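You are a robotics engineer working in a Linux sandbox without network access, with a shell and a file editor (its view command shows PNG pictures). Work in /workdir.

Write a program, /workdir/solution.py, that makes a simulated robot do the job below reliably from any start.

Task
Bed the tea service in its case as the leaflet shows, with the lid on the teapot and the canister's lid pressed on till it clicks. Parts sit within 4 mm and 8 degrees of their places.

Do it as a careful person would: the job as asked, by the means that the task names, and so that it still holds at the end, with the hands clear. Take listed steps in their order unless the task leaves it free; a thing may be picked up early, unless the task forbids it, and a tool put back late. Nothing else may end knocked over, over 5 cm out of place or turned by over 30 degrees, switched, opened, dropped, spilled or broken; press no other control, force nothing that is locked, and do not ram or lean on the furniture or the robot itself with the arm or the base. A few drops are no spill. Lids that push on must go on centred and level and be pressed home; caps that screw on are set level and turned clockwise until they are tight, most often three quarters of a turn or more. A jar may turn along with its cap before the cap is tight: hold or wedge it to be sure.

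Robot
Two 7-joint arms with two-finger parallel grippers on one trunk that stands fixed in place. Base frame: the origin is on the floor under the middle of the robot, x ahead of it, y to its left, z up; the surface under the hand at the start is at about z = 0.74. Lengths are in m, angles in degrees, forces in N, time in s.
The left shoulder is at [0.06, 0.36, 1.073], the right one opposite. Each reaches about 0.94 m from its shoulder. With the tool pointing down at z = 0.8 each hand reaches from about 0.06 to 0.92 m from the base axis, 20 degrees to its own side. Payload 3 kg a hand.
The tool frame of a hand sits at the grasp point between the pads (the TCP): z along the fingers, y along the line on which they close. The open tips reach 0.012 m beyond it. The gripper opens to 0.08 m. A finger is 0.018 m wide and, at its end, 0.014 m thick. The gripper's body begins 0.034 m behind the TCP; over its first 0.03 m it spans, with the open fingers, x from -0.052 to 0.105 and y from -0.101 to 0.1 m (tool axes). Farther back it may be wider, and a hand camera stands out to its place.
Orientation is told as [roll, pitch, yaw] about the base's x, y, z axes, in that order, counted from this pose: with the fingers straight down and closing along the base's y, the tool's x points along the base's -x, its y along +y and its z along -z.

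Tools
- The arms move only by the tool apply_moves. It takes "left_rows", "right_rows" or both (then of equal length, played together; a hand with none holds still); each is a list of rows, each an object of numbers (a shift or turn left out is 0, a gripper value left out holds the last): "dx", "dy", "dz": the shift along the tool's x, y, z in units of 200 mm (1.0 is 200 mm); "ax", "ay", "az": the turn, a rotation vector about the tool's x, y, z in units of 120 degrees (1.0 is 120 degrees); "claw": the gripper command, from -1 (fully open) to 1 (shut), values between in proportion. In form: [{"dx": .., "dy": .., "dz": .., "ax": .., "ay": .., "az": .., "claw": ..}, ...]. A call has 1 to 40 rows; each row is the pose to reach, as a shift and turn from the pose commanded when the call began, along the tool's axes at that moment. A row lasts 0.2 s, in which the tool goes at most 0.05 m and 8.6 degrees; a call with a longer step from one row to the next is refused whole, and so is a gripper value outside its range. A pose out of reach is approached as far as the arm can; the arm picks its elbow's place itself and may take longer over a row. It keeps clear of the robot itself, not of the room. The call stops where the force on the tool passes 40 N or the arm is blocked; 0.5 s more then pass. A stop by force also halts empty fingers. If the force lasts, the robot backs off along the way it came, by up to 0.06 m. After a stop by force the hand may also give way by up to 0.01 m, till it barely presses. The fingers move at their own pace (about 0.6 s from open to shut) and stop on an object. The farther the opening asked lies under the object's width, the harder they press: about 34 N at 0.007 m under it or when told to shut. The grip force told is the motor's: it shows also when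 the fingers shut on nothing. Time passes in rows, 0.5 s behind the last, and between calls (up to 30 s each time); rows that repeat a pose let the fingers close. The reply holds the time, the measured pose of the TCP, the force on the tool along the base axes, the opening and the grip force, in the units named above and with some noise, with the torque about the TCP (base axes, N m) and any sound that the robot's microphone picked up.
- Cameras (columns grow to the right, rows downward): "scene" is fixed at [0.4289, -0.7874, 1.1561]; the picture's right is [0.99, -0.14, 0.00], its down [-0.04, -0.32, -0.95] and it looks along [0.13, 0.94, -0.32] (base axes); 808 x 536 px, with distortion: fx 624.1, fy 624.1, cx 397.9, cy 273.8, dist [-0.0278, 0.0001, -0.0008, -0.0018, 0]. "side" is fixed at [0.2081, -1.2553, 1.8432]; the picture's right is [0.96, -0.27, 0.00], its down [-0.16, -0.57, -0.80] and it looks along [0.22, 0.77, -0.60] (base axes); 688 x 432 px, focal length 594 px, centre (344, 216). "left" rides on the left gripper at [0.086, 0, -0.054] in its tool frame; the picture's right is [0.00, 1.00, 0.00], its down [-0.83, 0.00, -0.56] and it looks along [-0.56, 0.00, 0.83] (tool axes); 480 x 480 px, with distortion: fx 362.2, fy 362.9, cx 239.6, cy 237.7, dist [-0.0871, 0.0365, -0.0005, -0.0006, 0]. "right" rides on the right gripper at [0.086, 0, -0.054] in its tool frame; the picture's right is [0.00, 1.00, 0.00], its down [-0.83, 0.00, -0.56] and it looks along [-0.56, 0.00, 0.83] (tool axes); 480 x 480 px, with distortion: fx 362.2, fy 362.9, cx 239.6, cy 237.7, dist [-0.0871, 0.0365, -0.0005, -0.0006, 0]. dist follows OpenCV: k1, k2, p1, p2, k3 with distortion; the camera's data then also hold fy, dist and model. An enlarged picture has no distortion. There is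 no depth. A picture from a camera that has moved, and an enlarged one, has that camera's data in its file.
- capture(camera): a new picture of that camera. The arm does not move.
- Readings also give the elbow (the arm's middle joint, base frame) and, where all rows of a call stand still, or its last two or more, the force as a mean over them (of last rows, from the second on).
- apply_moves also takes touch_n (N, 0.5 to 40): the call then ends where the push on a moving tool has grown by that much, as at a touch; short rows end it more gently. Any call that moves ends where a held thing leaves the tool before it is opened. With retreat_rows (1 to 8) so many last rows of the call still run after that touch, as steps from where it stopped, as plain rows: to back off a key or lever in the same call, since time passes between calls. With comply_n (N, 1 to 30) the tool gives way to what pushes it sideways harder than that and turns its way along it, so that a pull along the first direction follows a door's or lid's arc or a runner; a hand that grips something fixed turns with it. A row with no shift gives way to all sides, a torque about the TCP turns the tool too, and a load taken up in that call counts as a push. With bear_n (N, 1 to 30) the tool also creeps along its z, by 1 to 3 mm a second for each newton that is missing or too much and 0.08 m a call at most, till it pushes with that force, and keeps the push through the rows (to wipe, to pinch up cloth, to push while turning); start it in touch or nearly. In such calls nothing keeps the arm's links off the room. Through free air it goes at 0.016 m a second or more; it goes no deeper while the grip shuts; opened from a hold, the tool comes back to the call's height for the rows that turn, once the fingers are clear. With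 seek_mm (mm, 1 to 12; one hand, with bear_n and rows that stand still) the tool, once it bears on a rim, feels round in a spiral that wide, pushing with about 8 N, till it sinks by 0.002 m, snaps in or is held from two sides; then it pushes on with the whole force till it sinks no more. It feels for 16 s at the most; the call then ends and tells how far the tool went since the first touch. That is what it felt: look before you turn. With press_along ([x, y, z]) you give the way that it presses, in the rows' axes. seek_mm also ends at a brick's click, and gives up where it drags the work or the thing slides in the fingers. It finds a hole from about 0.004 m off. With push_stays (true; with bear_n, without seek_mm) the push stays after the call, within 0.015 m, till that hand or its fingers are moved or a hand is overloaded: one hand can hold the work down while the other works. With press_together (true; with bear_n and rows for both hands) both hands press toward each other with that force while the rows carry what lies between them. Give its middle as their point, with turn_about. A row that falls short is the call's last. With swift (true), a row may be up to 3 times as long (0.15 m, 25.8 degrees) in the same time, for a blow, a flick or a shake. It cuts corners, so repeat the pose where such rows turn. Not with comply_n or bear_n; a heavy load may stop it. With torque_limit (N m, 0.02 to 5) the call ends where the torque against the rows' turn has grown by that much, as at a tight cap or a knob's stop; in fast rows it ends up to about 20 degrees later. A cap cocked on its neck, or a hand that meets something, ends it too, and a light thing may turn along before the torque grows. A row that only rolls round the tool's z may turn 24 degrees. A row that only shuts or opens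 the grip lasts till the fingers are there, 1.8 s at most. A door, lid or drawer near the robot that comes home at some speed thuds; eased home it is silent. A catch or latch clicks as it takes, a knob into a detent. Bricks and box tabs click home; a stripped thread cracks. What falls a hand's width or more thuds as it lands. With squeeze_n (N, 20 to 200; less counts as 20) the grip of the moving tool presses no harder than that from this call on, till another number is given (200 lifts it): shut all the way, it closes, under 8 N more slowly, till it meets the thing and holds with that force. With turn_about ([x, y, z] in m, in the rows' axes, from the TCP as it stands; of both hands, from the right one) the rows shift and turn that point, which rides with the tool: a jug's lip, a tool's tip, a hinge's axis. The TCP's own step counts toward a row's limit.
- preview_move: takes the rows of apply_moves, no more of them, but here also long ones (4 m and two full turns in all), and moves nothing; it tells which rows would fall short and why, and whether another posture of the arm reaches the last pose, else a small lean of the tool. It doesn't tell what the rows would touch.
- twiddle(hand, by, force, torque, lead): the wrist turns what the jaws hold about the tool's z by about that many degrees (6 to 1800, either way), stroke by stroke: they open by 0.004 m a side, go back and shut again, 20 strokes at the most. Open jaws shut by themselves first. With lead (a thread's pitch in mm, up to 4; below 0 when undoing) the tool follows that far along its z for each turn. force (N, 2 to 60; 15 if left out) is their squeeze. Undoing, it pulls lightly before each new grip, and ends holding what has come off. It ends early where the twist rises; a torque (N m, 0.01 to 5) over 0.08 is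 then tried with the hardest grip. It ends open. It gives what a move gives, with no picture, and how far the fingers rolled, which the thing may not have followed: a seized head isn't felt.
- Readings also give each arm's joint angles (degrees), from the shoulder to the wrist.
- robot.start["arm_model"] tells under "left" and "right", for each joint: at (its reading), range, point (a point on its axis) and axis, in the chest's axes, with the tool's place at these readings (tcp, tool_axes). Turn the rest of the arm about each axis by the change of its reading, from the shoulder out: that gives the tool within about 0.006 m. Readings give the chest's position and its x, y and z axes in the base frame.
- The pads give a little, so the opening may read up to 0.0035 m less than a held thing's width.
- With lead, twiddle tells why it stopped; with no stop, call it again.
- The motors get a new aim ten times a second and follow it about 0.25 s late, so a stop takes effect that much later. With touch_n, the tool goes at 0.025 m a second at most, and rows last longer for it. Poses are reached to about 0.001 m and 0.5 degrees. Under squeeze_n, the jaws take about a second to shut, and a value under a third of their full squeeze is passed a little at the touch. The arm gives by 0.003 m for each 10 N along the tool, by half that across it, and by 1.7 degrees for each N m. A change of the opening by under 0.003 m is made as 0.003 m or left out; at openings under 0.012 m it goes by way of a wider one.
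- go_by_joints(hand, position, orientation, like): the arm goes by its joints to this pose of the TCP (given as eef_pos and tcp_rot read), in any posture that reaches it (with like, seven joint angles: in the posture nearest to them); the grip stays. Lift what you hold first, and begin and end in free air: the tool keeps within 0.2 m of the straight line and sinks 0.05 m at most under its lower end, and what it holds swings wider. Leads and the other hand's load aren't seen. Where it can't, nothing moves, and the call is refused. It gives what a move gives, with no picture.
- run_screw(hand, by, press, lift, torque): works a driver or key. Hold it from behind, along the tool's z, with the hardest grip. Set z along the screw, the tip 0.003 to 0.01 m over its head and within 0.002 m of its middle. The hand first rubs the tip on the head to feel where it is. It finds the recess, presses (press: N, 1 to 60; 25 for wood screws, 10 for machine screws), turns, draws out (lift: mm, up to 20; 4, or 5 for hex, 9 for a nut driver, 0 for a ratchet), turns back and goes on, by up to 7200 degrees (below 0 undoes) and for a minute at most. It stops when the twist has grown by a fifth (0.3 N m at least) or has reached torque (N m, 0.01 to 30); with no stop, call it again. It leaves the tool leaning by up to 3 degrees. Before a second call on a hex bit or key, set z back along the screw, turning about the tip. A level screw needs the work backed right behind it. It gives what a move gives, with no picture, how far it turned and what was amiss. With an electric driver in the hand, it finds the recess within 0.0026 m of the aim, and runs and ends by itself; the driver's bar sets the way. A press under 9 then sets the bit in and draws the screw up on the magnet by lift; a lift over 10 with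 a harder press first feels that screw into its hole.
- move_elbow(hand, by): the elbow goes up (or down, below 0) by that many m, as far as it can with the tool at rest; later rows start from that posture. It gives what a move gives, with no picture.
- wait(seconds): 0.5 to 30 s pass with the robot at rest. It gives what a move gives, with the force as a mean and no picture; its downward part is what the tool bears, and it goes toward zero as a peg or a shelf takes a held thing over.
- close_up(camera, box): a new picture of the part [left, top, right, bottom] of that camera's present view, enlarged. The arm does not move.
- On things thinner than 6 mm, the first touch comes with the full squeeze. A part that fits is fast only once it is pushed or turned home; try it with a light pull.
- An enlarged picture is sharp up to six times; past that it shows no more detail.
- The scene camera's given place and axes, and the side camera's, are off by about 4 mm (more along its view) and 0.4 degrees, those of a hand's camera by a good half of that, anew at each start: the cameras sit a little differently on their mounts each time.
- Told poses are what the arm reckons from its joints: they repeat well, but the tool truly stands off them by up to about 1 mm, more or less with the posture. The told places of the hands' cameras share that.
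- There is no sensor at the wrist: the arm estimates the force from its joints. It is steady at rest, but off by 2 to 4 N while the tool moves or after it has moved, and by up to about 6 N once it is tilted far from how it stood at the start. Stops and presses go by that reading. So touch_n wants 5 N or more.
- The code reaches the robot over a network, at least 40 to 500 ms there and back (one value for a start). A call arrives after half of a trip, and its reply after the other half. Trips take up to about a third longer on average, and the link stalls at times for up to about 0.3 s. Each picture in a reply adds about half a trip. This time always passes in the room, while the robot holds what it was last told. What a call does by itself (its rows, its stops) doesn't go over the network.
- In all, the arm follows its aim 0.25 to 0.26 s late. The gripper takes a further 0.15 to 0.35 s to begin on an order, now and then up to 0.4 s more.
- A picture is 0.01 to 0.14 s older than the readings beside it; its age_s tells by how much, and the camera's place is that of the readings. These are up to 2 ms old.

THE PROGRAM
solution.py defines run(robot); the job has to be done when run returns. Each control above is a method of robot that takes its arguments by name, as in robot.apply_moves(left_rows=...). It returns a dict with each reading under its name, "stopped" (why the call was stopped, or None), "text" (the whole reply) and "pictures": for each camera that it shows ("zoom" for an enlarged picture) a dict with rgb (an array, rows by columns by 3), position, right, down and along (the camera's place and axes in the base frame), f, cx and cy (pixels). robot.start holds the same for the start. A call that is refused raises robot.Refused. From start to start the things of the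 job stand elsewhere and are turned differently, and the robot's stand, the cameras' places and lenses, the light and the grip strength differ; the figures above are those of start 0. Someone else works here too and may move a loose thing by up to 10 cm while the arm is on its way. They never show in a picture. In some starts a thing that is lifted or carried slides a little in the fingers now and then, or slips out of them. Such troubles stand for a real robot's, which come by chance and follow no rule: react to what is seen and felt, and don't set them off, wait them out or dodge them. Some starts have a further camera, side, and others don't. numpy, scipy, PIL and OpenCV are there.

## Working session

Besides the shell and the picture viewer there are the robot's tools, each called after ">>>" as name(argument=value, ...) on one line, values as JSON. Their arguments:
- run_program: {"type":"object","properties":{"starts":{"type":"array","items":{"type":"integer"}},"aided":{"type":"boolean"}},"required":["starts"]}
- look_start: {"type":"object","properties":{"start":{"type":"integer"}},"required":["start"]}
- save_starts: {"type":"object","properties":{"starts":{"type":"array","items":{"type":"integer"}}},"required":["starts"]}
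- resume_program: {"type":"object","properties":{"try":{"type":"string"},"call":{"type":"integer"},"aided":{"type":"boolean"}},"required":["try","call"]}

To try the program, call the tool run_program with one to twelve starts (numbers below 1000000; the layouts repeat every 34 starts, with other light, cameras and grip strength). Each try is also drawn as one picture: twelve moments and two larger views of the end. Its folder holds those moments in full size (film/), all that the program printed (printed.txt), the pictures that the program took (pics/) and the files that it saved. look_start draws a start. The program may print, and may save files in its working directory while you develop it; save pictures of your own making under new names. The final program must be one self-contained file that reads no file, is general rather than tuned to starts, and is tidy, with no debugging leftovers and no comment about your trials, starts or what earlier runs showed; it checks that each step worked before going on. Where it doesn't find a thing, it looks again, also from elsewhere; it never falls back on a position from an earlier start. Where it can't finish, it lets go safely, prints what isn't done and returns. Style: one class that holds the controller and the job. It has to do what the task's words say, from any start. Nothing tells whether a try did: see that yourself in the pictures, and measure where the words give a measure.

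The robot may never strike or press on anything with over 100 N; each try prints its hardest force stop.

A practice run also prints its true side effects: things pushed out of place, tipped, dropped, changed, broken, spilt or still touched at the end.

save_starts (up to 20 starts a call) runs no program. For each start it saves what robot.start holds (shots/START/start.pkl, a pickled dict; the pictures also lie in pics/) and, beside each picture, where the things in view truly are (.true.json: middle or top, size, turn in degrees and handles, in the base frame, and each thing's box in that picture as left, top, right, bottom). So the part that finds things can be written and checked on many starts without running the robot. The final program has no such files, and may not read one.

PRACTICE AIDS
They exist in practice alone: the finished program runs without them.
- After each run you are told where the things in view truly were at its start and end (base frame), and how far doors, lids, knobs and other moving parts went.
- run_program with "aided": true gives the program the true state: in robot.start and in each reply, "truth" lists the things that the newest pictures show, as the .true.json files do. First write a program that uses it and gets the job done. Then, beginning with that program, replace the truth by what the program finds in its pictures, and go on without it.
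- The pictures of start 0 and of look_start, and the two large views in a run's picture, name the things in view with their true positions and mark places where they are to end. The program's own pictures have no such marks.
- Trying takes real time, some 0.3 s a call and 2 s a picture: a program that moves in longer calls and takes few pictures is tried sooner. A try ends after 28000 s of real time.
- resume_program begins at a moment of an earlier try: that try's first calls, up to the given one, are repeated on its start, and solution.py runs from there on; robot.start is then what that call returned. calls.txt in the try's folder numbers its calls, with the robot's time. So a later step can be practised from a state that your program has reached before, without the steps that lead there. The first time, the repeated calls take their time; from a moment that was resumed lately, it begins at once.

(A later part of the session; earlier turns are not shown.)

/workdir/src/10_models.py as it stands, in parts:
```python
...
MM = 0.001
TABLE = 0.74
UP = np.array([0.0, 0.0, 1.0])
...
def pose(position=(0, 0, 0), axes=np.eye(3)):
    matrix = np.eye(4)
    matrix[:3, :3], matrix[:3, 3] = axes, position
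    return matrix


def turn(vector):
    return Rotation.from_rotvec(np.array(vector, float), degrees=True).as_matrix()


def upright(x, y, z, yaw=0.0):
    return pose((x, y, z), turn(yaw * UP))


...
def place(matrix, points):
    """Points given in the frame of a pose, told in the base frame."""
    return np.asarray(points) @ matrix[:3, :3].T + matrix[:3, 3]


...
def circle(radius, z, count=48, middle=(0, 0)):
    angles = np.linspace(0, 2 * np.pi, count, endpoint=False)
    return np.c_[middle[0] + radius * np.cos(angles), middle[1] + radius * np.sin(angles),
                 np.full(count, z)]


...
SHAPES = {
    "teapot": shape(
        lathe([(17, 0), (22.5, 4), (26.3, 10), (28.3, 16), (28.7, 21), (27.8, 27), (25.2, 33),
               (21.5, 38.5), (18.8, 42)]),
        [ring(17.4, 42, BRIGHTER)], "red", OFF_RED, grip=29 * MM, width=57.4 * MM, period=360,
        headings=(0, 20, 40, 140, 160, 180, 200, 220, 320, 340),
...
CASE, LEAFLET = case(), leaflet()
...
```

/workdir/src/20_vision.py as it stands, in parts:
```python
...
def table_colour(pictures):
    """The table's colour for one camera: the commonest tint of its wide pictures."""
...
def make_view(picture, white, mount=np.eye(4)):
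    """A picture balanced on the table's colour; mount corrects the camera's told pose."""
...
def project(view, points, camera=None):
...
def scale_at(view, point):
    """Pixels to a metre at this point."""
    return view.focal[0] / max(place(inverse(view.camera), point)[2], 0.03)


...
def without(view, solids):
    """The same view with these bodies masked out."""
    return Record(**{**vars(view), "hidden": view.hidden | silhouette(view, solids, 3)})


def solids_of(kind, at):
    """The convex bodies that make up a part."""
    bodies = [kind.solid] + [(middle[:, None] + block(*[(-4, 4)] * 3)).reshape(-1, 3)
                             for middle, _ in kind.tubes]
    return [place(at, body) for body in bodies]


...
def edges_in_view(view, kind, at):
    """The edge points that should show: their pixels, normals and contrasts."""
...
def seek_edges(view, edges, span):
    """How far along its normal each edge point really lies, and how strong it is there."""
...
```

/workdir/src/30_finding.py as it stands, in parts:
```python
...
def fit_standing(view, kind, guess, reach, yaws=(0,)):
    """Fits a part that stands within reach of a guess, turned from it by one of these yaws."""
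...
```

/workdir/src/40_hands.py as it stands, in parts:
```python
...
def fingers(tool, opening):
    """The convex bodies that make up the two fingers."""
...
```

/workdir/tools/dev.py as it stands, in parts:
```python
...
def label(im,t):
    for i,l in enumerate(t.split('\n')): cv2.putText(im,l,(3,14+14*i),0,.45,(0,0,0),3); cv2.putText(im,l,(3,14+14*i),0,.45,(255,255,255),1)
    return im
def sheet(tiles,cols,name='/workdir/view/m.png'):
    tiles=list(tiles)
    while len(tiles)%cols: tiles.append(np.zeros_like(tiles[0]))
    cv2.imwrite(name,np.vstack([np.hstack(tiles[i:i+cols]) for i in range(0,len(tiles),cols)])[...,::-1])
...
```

```bash
cd /workdir; cat runs/009_start0/log.txt | cut -c1-260
```

```text
21 take_stock: True views4 case [458.0, 78.0, 740.0] y69.0 t0.0 leaflet [890.0, 62.0, 740.0] y-78.0 t0.0 white cup:1.00 green cup:1.00 white cup:1.00 green cup:1.00 teapot:0.99 pitcher:0.98 teapot lid:0.95 scoop:0.95 canister lid:0.85 canister:0.78 missing []
36 calibrate: right [1.0, 3.5, 1.7] [-0.32, 0.03, 0.03] case [458.9, 79.9, 740.0] y73.0 t0.0 q[1.0, 1.0, 1.0]
59 calibrate: left [3.2, 0.3, 0.9] [0.09, 0.01, 0.13] case [458.6, 79.5, 740.0] y72.8 t0.0 q[1.0, 1.0, 1.0]
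59 plan: == step 0 teapot at [420.4, 331.5, 740.0] y-88.1 t0.0 -> left cost 1.0 polar [0.36, -4.52, 0.77, 101.39, 0.0, 0.0] spot False
62 follow_part: #10 True teapot q0.57 sh1.00 d[-0.4, -1.5, 0.0] t0.0 ERR[0.7, -0.5, -0.5] tt0 dy-1 both[0.57, 0.4]
68 follow_part: #11 True teapot q0.54 sh0.85 d[0.9, 1.3, 0.0] t0.0 ERR[1.6, 0.9, -0.5] tt0 dy-0 both[0.54, 0.36]
70 follow_part: #12 True teapot q0.57 sh0.90 d[1.1, 1.3, 0.0] t0.0 ERR[1.4, 0.6, -0.5] tt0 dy-0 both[0.57, 0.39]
81 follow_held: #13 True teapot q0.60 sh0.80 d[1.7, 0.9, 0.9] t0.7 ERR[0.4, -0.4, 1.3] tt0 dy0 in hand [2.1, 0.4, 27.8]
81 follow_case: #13 True case q0.99 sh0.32 d[0.1, 0.1, 0.0] t0.0 ERR[0.8, -0.4, 0.5] tt0 dy-0
84 follow_held: #14 True teapot q0.65 sh0.80 d[0.0, -0.2, 0.2] t0.2 ERR[0.6, -0.3, 0.5] tt1 dy-0 in hand [1.9, 0.6, 27.6]
84 follow_case: #14 True case q1.00 sh0.16 d[-0.1, 0.1, 0.0] t0.0 ERR[0.7, -0.3, 0.5] tt0 dy-0
89 play: left ok=False miss[-0.2, -0.5, 4.0] F[-1.1, 0.3, -0.7] w0.0576 {'touch_n': 7.0} stopped in row 12 (left hand): the force on the tool changed by as much as was asked; the commanded pose now lies on the row's line, as far along as the tool got
93 follow_case: #15 True case q1.00 sh0.24 d[0.4, -0.4, -0.0] t0.0 ERR[1.1, 0.2, 0.5] tt0 dy-0
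93 follow_bedded: #15 True teapot q0.68 sh1.00 d[-1.9, -0.0, 0.4] t0.9 ERR[-0.1, 0.2, -0.1] tt0 dy0
93 plan: == step 1 teapot lid at [465.0, -159.1, 740.0] y-0.0 t0.0 -> right cost 0.6 polar [0.45, 26.38, 0.77, 3.62, 0.0, 0.0] spot False
103 follow_part: #16 True teapot lid q0.95 sh1.00 d[0.4, 0.2, 0.0] t0.0 ERR[1.0, 0.1, 0.5] tt0
109 follow_part: #17 True teapot lid q0.66 sh0.85 d[0.9, -1.3, 0.0] t0.0 ERR[1.2, 0.9, 0.5] tt0
114 follow_held: #18 True teapot lid q0.56 sh0.58 d[0.5, -0.4, -0.3] t0.4 ERR[0.2, 1.5, -0.4] tt0 in hand [0.5, 0.4, 27.4]
114 follow_case: #18 True case q0.99 sh0.52 d[-0.2, 0.6, 0.0] t0.0 ERR[0.9, 0.8, 0.5] tt0 dy0
114 follow_bedded: #18 True teapot q0.71 sh0.74 d[-1.1, -0.1, 0.4] t0.7 ERR[0.4, 0.7, -0.1] tt0 dy0
117 follow_held: #19 True teapot lid q0.69 sh0.62 d[0.2, -0.6, 0.3] t0.9 ERR[-0.2, 0.8, -0.2] tt0 in hand [1.0, 0.1, 27.1]
117 follow_case: #19 True case q0.99 sh0.49 d[0.1, 0.2, 0.0] t0.0 ERR[1.0, 1.0, 0.5] tt0 dy0
117 follow_bedded: #19 True teapot q0.71 sh0.62 d[-0.4, 0.3, 0.4] t0.5 ERR[1.0, 1.1, -0.1] tt0 dy-0
124 follow_case: #20 True case q0.99 sh0.57 d[0.3, -0.1, 0.1] t0.0 ERR[1.2, 0.9, 0.6] tt0 dy0
124 follow_bedded: #20 True teapot lid q0.47 sh1.00 d[1.5, 0.0, 0.4] t0.7 ERR[0.7, -0.0, 1.4] tt0
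124 plan: == step 2 pitcher at [729.6, -142.1, 740.0] y0.0 t0.0 -> right cost 0.4 polar [0.7, 18.03, 0.78, -3.03, 0.0, 0.0] spot False
127 follow_part: #21 True pitcher q0.83 sh1.00 d[-1.3, 0.6, 0.0] t0.0 ERR[1.7, 0.3, 0.0] tt0
133 follow_part: #22 True pitcher q0.51 sh1.00 d[-1.0, 0.1, 0.0] t0.0 ERR[1.4, 4.2, 0.0] tt0
135 follow_part: #23 True pitcher q0.41 sh1.00 d[0.8, -0.7, 0.0] t0.0 ERR[2.4, 1.4, 0.0] tt0
136 follow_part: #24 True pitcher q0.57 sh1.00 d[-1.2, -2.3, 0.0] t0.0 ERR[1.1, 1.3, 0.0] tt0
143 follow_held: #25 True pitcher q0.57 sh0.79 d[-0.1, 1.5, 0.6] t1.5 ERR[-2.3, 1.8, 0.1] tt0 in hand [0.1, 2.2, 43.3]
143 follow_case: #25 True case q0.97 sh0.46 d[0.0, -0.1, 0.1] t0.0 ERR[1.2, 0.8, 0.6] tt0 dy0
147 follow_held: #26 True pitcher q0.66 sh0.79 d[0.1, 0.8, -0.2] t0.6 ERR[-2.2, 2.8, 0.2] tt1 in hand [-0.7, 1.9, 43.5]
147 follow_case: #26 True case q0.99 sh0.25 d[-0.0, -0.1, 0.1] t0.0 ERR[1.2, 0.7, 0.6] tt0 dy0
151 play: right ok=False miss[1.3, 1.6, 15.5] F[-1.9, 0.3, 0.9] w0.0477 {'touch_n': 7.0} stopped in row 9 (right hand): the force on the tool changed by as much as was asked; the commanded pose now lies on the row's line, as far along as the tool got
153 follow_held: #27 True pitcher q0.65 sh0.79 d[0.2, -0.0, -0.2] t0.5 ERR[-2.4, 3.3, 0.2] tt2 in hand [-0.6, 1.7, 43.7]
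153 follow_case: #27 True case q0.99 sh0.24 d[0.3, 0.3, 0.1] t0.0 ERR[0.5, 1.0, 0.6] tt0 dy0
157 play: right ok=False miss[0.0, 0.0, 15.1] F[-1.0, 0.6, 0.2] w0.0477 {'touch_n': 7.0} stopped in row 8 (right hand): the force on the tool changed by as much as was asked; the commanded pose now lies on the row's line, as far along as the tool got
159 follow_held: #28 True pitcher q0.76 sh0.79 d[0.5, -0.9, 0.3] t1.5 ERR[-1.5, 3.0, 0.0] tt3 in hand [0.4, 1.5, 43.4]
159 follow_case: #28 True case q0.97 sh0.24 d[0.2, -0.4, 0.1] t0.0 ERR[0.7, 0.6, 0.6] tt0 dy0
163 play: right ok=False miss[-0.2, -0.5, 14.9] F[1.4, 1.0, -0.9] w0.0477 {'touch_n': 7.0} stopped in row 7 (right hand): the force on the tool changed by as much as was asked; the commanded pose now lies on the row's line, as far along as the tool got
165 follow_held: #29 True pitcher q0.70 sh0.79 d[0.3, -0.4, -0.3] t0.3 ERR[-1.5, 3.0, -0.5] tt2 in hand [0.8, 1.3, 43.7]
165 follow_case: #29 True case q0.98 sh0.24 d[1.6, -1.9, 0.0] t0.0 ERR[0.2, 0.7, 0.5] tt0 dy1
168 follow_case: #30 True case q0.96 sh0.41 d[0.1, 0.1, 0.1] t0.0 ERR[0.4, 0.8, 0.6] tt0 dy1
168 follow_bedded: #30 True pitcher q0.83 sh1.00 d[0.3, 0.1, 0.4] t0.3 ERR[0.5, 0.8, 0.4] tt0
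168 plan: == step 3 canister at [705.2, 151.7, 740.0] y0.0 t0.0 -> left cost 0.5 polar [0.68, -17.89, 0.78, 17.89, 0.0, 0.0] spot False
180 follow_part: #31 True canister q0.78 sh1.00 d[-0.4, 0.7, 0.0] t0.0 ERR[-0.2, -0.9, 0.0] tt0
186 follow_part: #32 True canister q0.59 sh1.00 d[2.9, -2.5, 0.0] t0.0 ERR[-0.0, -0.6, 0.0] tt0
192 follow_held: #33 True canister q0.60 sh0.83 d[0.5, -1.1, 0.6] t2.6 ERR[0.3, 0.1, 0.3] tt0 in hand [-2.5, -0.1, 41.4]
192 follow_case: #33 True case q1.00 sh0.32 d[-0.0, -0.6, 0.0] t0.0 ERR[0.3, 0.3, 0.5] tt0 dy1
196 follow_held: #34 True canister q0.86 sh0.82 d[0.0, 0.9, -0.3] t0.3 ERR[0.4, 0.7, 0.9] tt3 in hand [-1.7, -0.1, 41.8]
196 follow_case: #34 True case q0.90 sh0.25 d[-0.3, 0.0, 0.1] t0.0 ERR[-0.0, 0.3, 0.6] tt0 dy0
201 play: left ok=False miss[-0.4, 0.9, 2.9] F[-1.3, 0.2, -1.5] w0.0467 {'touch_n': 7.0} stopped in row 12 (left hand): the force on the tool changed by as much as was asked; the commanded pose now lies on the row's line, as far along as the tool got
204 follow_case: #35 True case q1.00 sh0.54 d[0.2, -0.1, 0.2] t0.1 ERR[0.2, 0.2, 0.7] tt0 dy1
204 follow_bedded: #35 True canister q0.56 sh1.00 d[-0.1, 0.7, -0.3] t1.1 ERR[0.5, -1.1, -0.3] tt0
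204 plan: == step 4 canister lid at [637.7, 432.4, 740.0] y0.0 t0.0 -> left cost 0.5 polar [0.58, 7.14, 0.75, -22.14, 0.0, 0.0] spot False
207 follow_part: #36 True canister lid q0.89 sh1.00 d[0.8, -0.7, 0.0] t0.0 ERR[0.5, -0.8, 0.5] tt0
213 follow_part: #37 True canister lid q0.89 sh1.00 d[0.6, -1.6, 0.0] t0.0 ERR[0.2, -0.6, 0.5] tt0
220 follow_held: #38 True canister lid q0.55 sh0.72 d[0.5, -0.6, -0.1] t0.4 ERR[-0.0, -1.1, 0.5] tt0 in hand [0.2, 0.0, 14.8]
220 follow_case: #38 True case q0.94 sh0.35 d[0.2, -0.1, 0.1] t0.0 ERR[0.4, 0.2, 0.6] tt0 dy1
220 follow_bedded: #38 True canister q0.51 sh0.58 d[-0.6, 0.7, -0.7] t0.9 ERR[0.5, -0.3, -0.7] tt0
222 follow_held: #39 True canister lid q0.52 sh0.72 d[-0.1, 0.1, -0.2] t0.2 ERR[0.3, -0.6, 0.1] tt0 in hand [0.3, -0.1, 15.0]
222 follow_case: #39 True case q0.96 sh0.30 d[-0.3, 0.1, 0.1] t0.0 ERR[0.1, 0.3, 0.6] tt0 dy1
222 follow_bedded: #39 False canister q0.32 sh0.33 d[-0.6, 0.5, 0.1] t0.3 ERR[0.2, -0.8, 0.1] tt0
226 play: left ok=False miss[0.1, -0.1, 2.6] F[0.1, -1.3, 2.3] w0.0477 {'touch_n': 7.0} stopped in row 7 (left hand): the force on the tool changed by as much as was asked; the commanded pose now lies on the row's line, as far along as the tool got
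229 follow_case: #40 True case q0.86 sh0.40 d[0.2, -0.2, 0.2] t0.0 ERR[0.3, 0.1, 0.7] tt0 dy1
229 follow_bedded: #40 True canister lid q0.69 sh1.00 d[-0.1, -0.6, 0.7] t0.6 ERR[0.1, -1.3, -0.8] tt0
229 plan: == step 5 white cup at [658.8, 348.5, 740.0] y0.0 t0.0 -> left cost 0.5 polar [0.6, -1.1, 0.77, 1.1, 0.0, 0.0] spot False
229 plan: == step 5 white cup at [829.3, 358.1, 740.0] y0.0 t0.0 -> left cost 0.6 polar [0.77, -0.14, 0.77, -14.86, 0.0, 0.0] spot False
232 follow_part: #41 True white cup q0.98 sh1.00 d[1.0, -0.1, 0.0] t0.0 ERR[-0.0, -0.7, -0.5] tt0
238 follow_part: #42 True white cup q0.95 sh1.00 d[-0.1, -0.0, 0.0] t0.0 ERR[-0.1, -0.7, -0.5] tt0
245 follow_held: #43 True white cup q0.85 sh0.69 d[0.3, -0.8, 1.3] t2.0 ERR[0.9, -0.4, 1.7] tt0 in hand [0.1, 0.3, 32.3]
245 follow_case: #43 True case q1.00 sh0.29 d[-0.5, 0.4, -0.0] t0.0 ERR[-0.2, 0.5, 0.5] tt0 dy1
248 follow_held: #44 True white cup q0.82 sh0.69 d[-0.0, 0.4, 0.1] t0.4 ERR[0.2, -0.6, 1.4] tt2 in hand [0.4, 0.4, 32.2]
248 follow_case: #44 True case q1.00 sh0.24 d[0.0, 0.1, -0.0] t0.0 ERR[-0.2, 0.6, 0.5] tt0 dy1
253 play: left ok=False miss[-0.8, 0.2, 3.4] F[-1.1, -1.6, 0.8] w0.0412 {'touch_n': 7.0} stopped in row 12 (left hand): the force on the tool changed by as much as was asked; the commanded pose now lies on the row's line, as far along as the tool got
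256 follow_case: #45 True case q1.00 sh0.19 d[-0.2, -0.2, -0.0] t0.0 ERR[-0.4, 0.3, 0.5] tt0 dy1
256 follow_bedded: #45 True white cup q0.98 sh1.00 d[-0.8, 0.2, -0.1] t0.3 ERR[0.0, -0.9, -0.6] tt0
256 plan: == step 6 green cup at [629.2, 175.6, 740.0] y0.0 t0.0 -> left cost 1.1 polar [0.6, -17.95, 0.77, 47.95, 0.0, 0.0] spot False
256 plan: == step 6 green cup at [679.8, -224.4, 740.0] y0.0 t0.0 -> right cost 0.9 polar [0.63, 12.34, 0.77, 2.66, 0.0, 0.0] spot False
268 follow_part: #46 True green cup q0.98 sh1.00 d[-1.0, 0.7, 0.0] t0.0 ERR[1.1, -0.2, -0.5] tt0
273 follow_part: #47 True green cup q0.98 sh1.00 d[0.0, 1.1, 0.0] t0.0 ERR[1.1, 1.0, -0.5] tt0
Traceback (most recent call last):
  File "solution.py", line 1194, in run
    try: job.run()
         ~~~~~~~^^
  File "solution.py", line 1112, in run
    self.advance(step)
    ~~~~~~~~~~~~^^^^^^
  File "solution.py", line 1098, in advance
    if self.pick(part, plan.hand, plan.grip):
       ~~~~~~~~~^^^^^^^^^^^^^^^^^^^^^^^^^^^^
  File "solution.py", line 979, in pick
    self.loose.remove(part)
    ~~~~~~~~~~~~~~~~~^^^^^^
ValueError: The truth value of an array with more than one element is ambiguous. Use a.any() or a.all()
```

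```bash
cd /workdir/tools; cat >> dev.py <<'E'
def load(run):
    d=glob.glob(f'/workdir/runs/{run:03d}_*')[0] if isinstance(run,int) else run
    L=pickle.load(open(d+'/log.pkl','rb')); looks={}; 
    for e in L:
        if e[0]=='look':
            _,no,hand,p,white,mount,tool,w,truth,t=e
            looks[no]=Record(no=no,hand=hand,p=p,white=white,mount=mount,tool=tool,w=w,truth=truth,t=t,fits=[],ctx=ctx)
        elif e[0]=='fit' and e[1] in looks: looks[e[1]].fits.append(Record(name=e[2],guess=e[3],pose=e[4],q=e[5],spread=e[6]))
        elif e[0]=='enter' and e[1]!='play': ctx=e[1]
        elif not looks: ctx=''
    return L,looks
def view_of(k):
    p=dict(k.p); p['rgb']=cv2.imdecode(p['rgb'],1)
    return without(make_view(p,k.white,k.mount),fingers(k.tool,k.w))
def KIND(n): return CASE if n=='case' else SHAPES[n]
def tile(view,kind,at,text='',size=450,crop=1.25,more=()):
    P=project(view,np.vstack(solids_of(kind,at))); c=(P.min(0)+P.max(0))/2; w=min(300,np.ptp(P,axis=0).max()*.5*crop)
    k=size/(2*w); M=np.array([[k,0,size/2-k*c[0]],[0,k,size/2-k*c[1]]])
    rgb=view.rgb*(135/np.median(view.rgb)); rgb[view.hidden>0]*=.6
    im=cv2.warpAffine(np.clip(rgb,0,255).astype(np.uint8),M,(size,size),flags=cv2.INTER_CUBIC)
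    for kind,at in [(kind,at),*more]:
      e=edges_in_view(view,kind,at)
      if len(e.points):
        fine=max(.5*MM*scale_at(view,place(at,kind.grip*UP)),1); o,s=seek_edges(view,e,2*fine)
        for p,oo,ss in zip(e.pixels,o,s):
            col=(0,255,0) if abs(oo)<fine and ss>.04 else (255,255,0) if abs(oo)<fine and ss>.02 else (255,0,255)
            cv2.circle(im,tuple(int(round(v*16)) for v in M@np.r_[p,1]),24,col,-1,cv2.LINE_AA,4)
    return label(im,text)
E
cat > show.py <<'E'
from dev import *
L,K=load(int(sys.argv[1])); tiles=[]
for a in sys.argv[2:]:
    no,_,name=a.partition(':'); k=K[int(no)]; v=view_of(k)
    F=[f for f in k.fits if (f.name.startswith(name) if name else f.name!='case')]
    if not F or name=='raw':
        tiles.append(label(cv2.resize(cv2.imdecode(k.p['rgb'],1),(450,450)),f'#{no}')); continue
    f=max([g for g in F if g.name==F[0].name],key=lambda f:f.q)
    tiles.append(tile(v,KIND(f.name),f.pose,f'#{no} {f.name} q{f.q:.2f}'))
sheet(tiles,4)
E
python show.py 9 10 11 13 15 16 17 19 20 21 22 26 30 32 34 39 44
```

```text
(no output)
```

View /workdir/view/m.png

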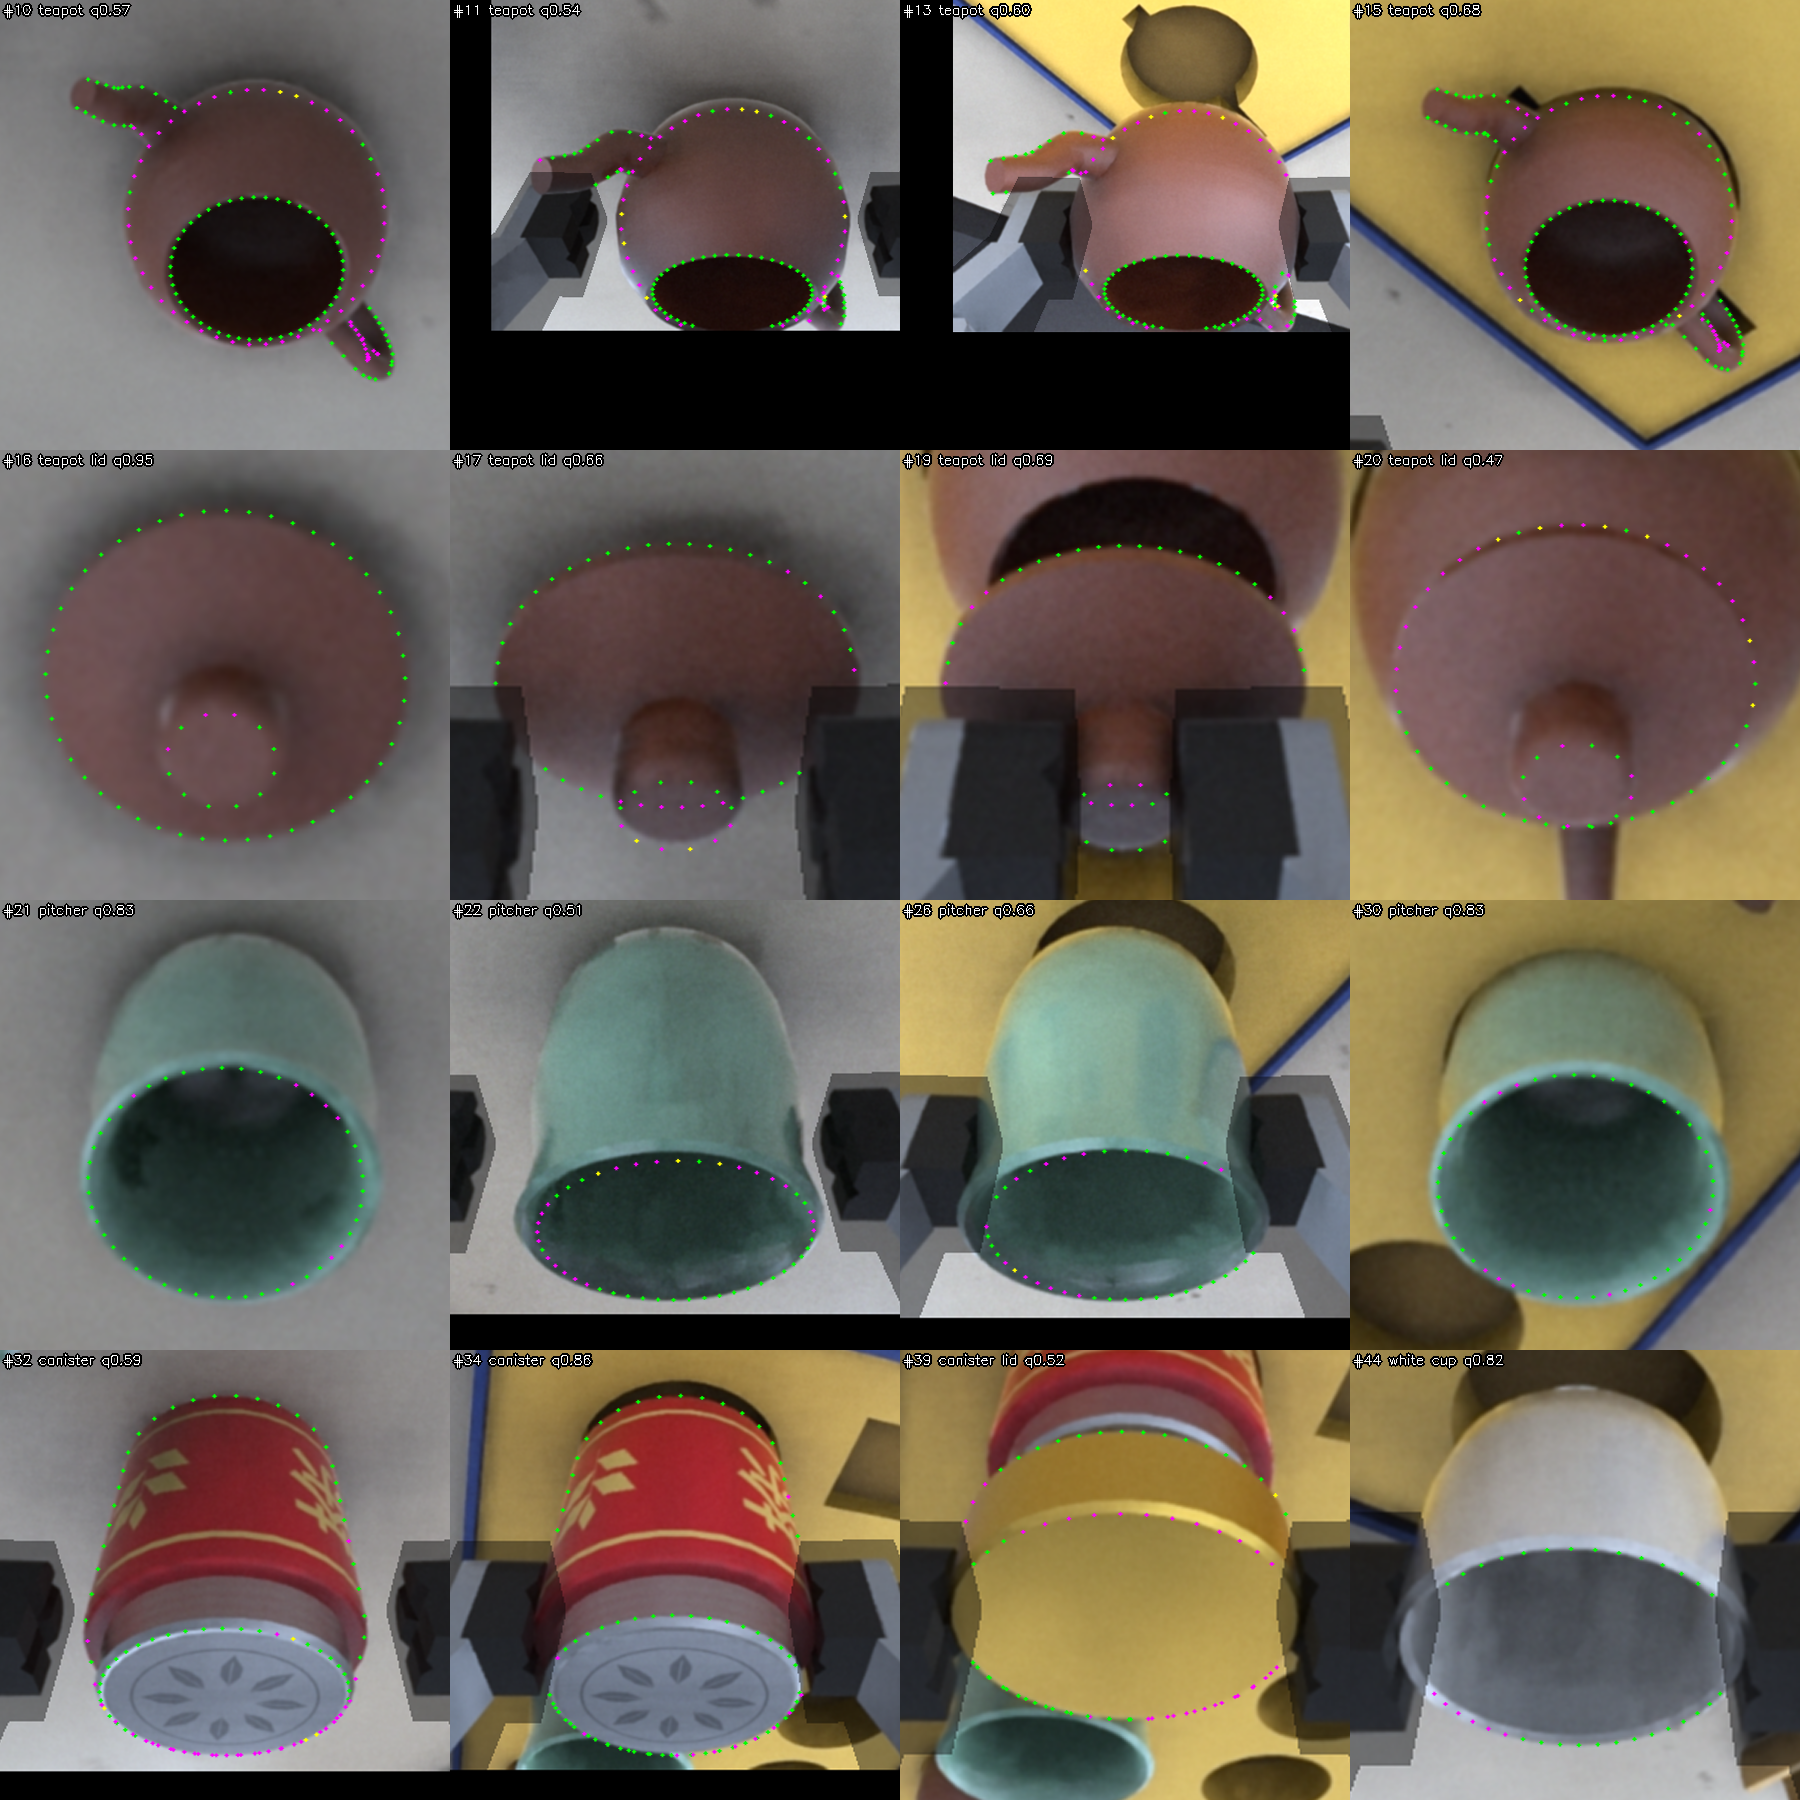

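```bash
cd /workdir/tools; cat > t_prof.py <<'E'
# unwrap each lathe part: side picture resampled on the plane through the axis facing the camera, with a mm grid
from dev import *
P5=pickle.load(open('/workdir/runs/005_start0/pics.pkl','rb'))
S=pickle.load(open('/workdir/shots/0/start.pkl','rb')); W={h:table_colour([S['pictures'][h]]) for h in('left','right')}
M={'right':pose(np.array([1.0,3.5,1.7])*MM,turn([-.32,.03,.03])),'left':pose(np.array([3.2,.3,.9])*MM,turn([.09,.01,.13]))}
T={'pot':('teapot','left',0.4195,0.3352,-88),'plid':('teapot lid','right',0.471,-0.158,0),'pitcher':('pitcher','right',0.735,-0.142,0),'gcup':('green cup','right',0.685,-0.223,0),'wcup':('white cup','left',0.657,0.3515,0),'can':('canister','left',0.704,0.1555,0),'scoop':('scoop','right',0.576,-0.148,-31),'clid':('canister lid','left',0.6365,0.4355,0)}
if __name__=='__main__':
  tiles=[]
  for n in sys.argv[1:]:
    kn,h,x,y,yaw=T[n]
    for tag in('top','side'):
        v=make_view(P5[n+'_'+tag],W[h],M[h]); k=SHAPES[kn]
        f=fit_standing(v,k,upright(x,y,TABLE,yaw),.006)
        tiles.append(tile(v,k,f.pose,f'{n} {tag} q{f.quality:.2f} {np.round((f.pose[:2,3]-[x,y])/MM,1)}',size=620,crop=1.12))
  sheet(tiles,3)
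E
python t_prof.py pitcher gcup plid
```

```text
(no output)
```

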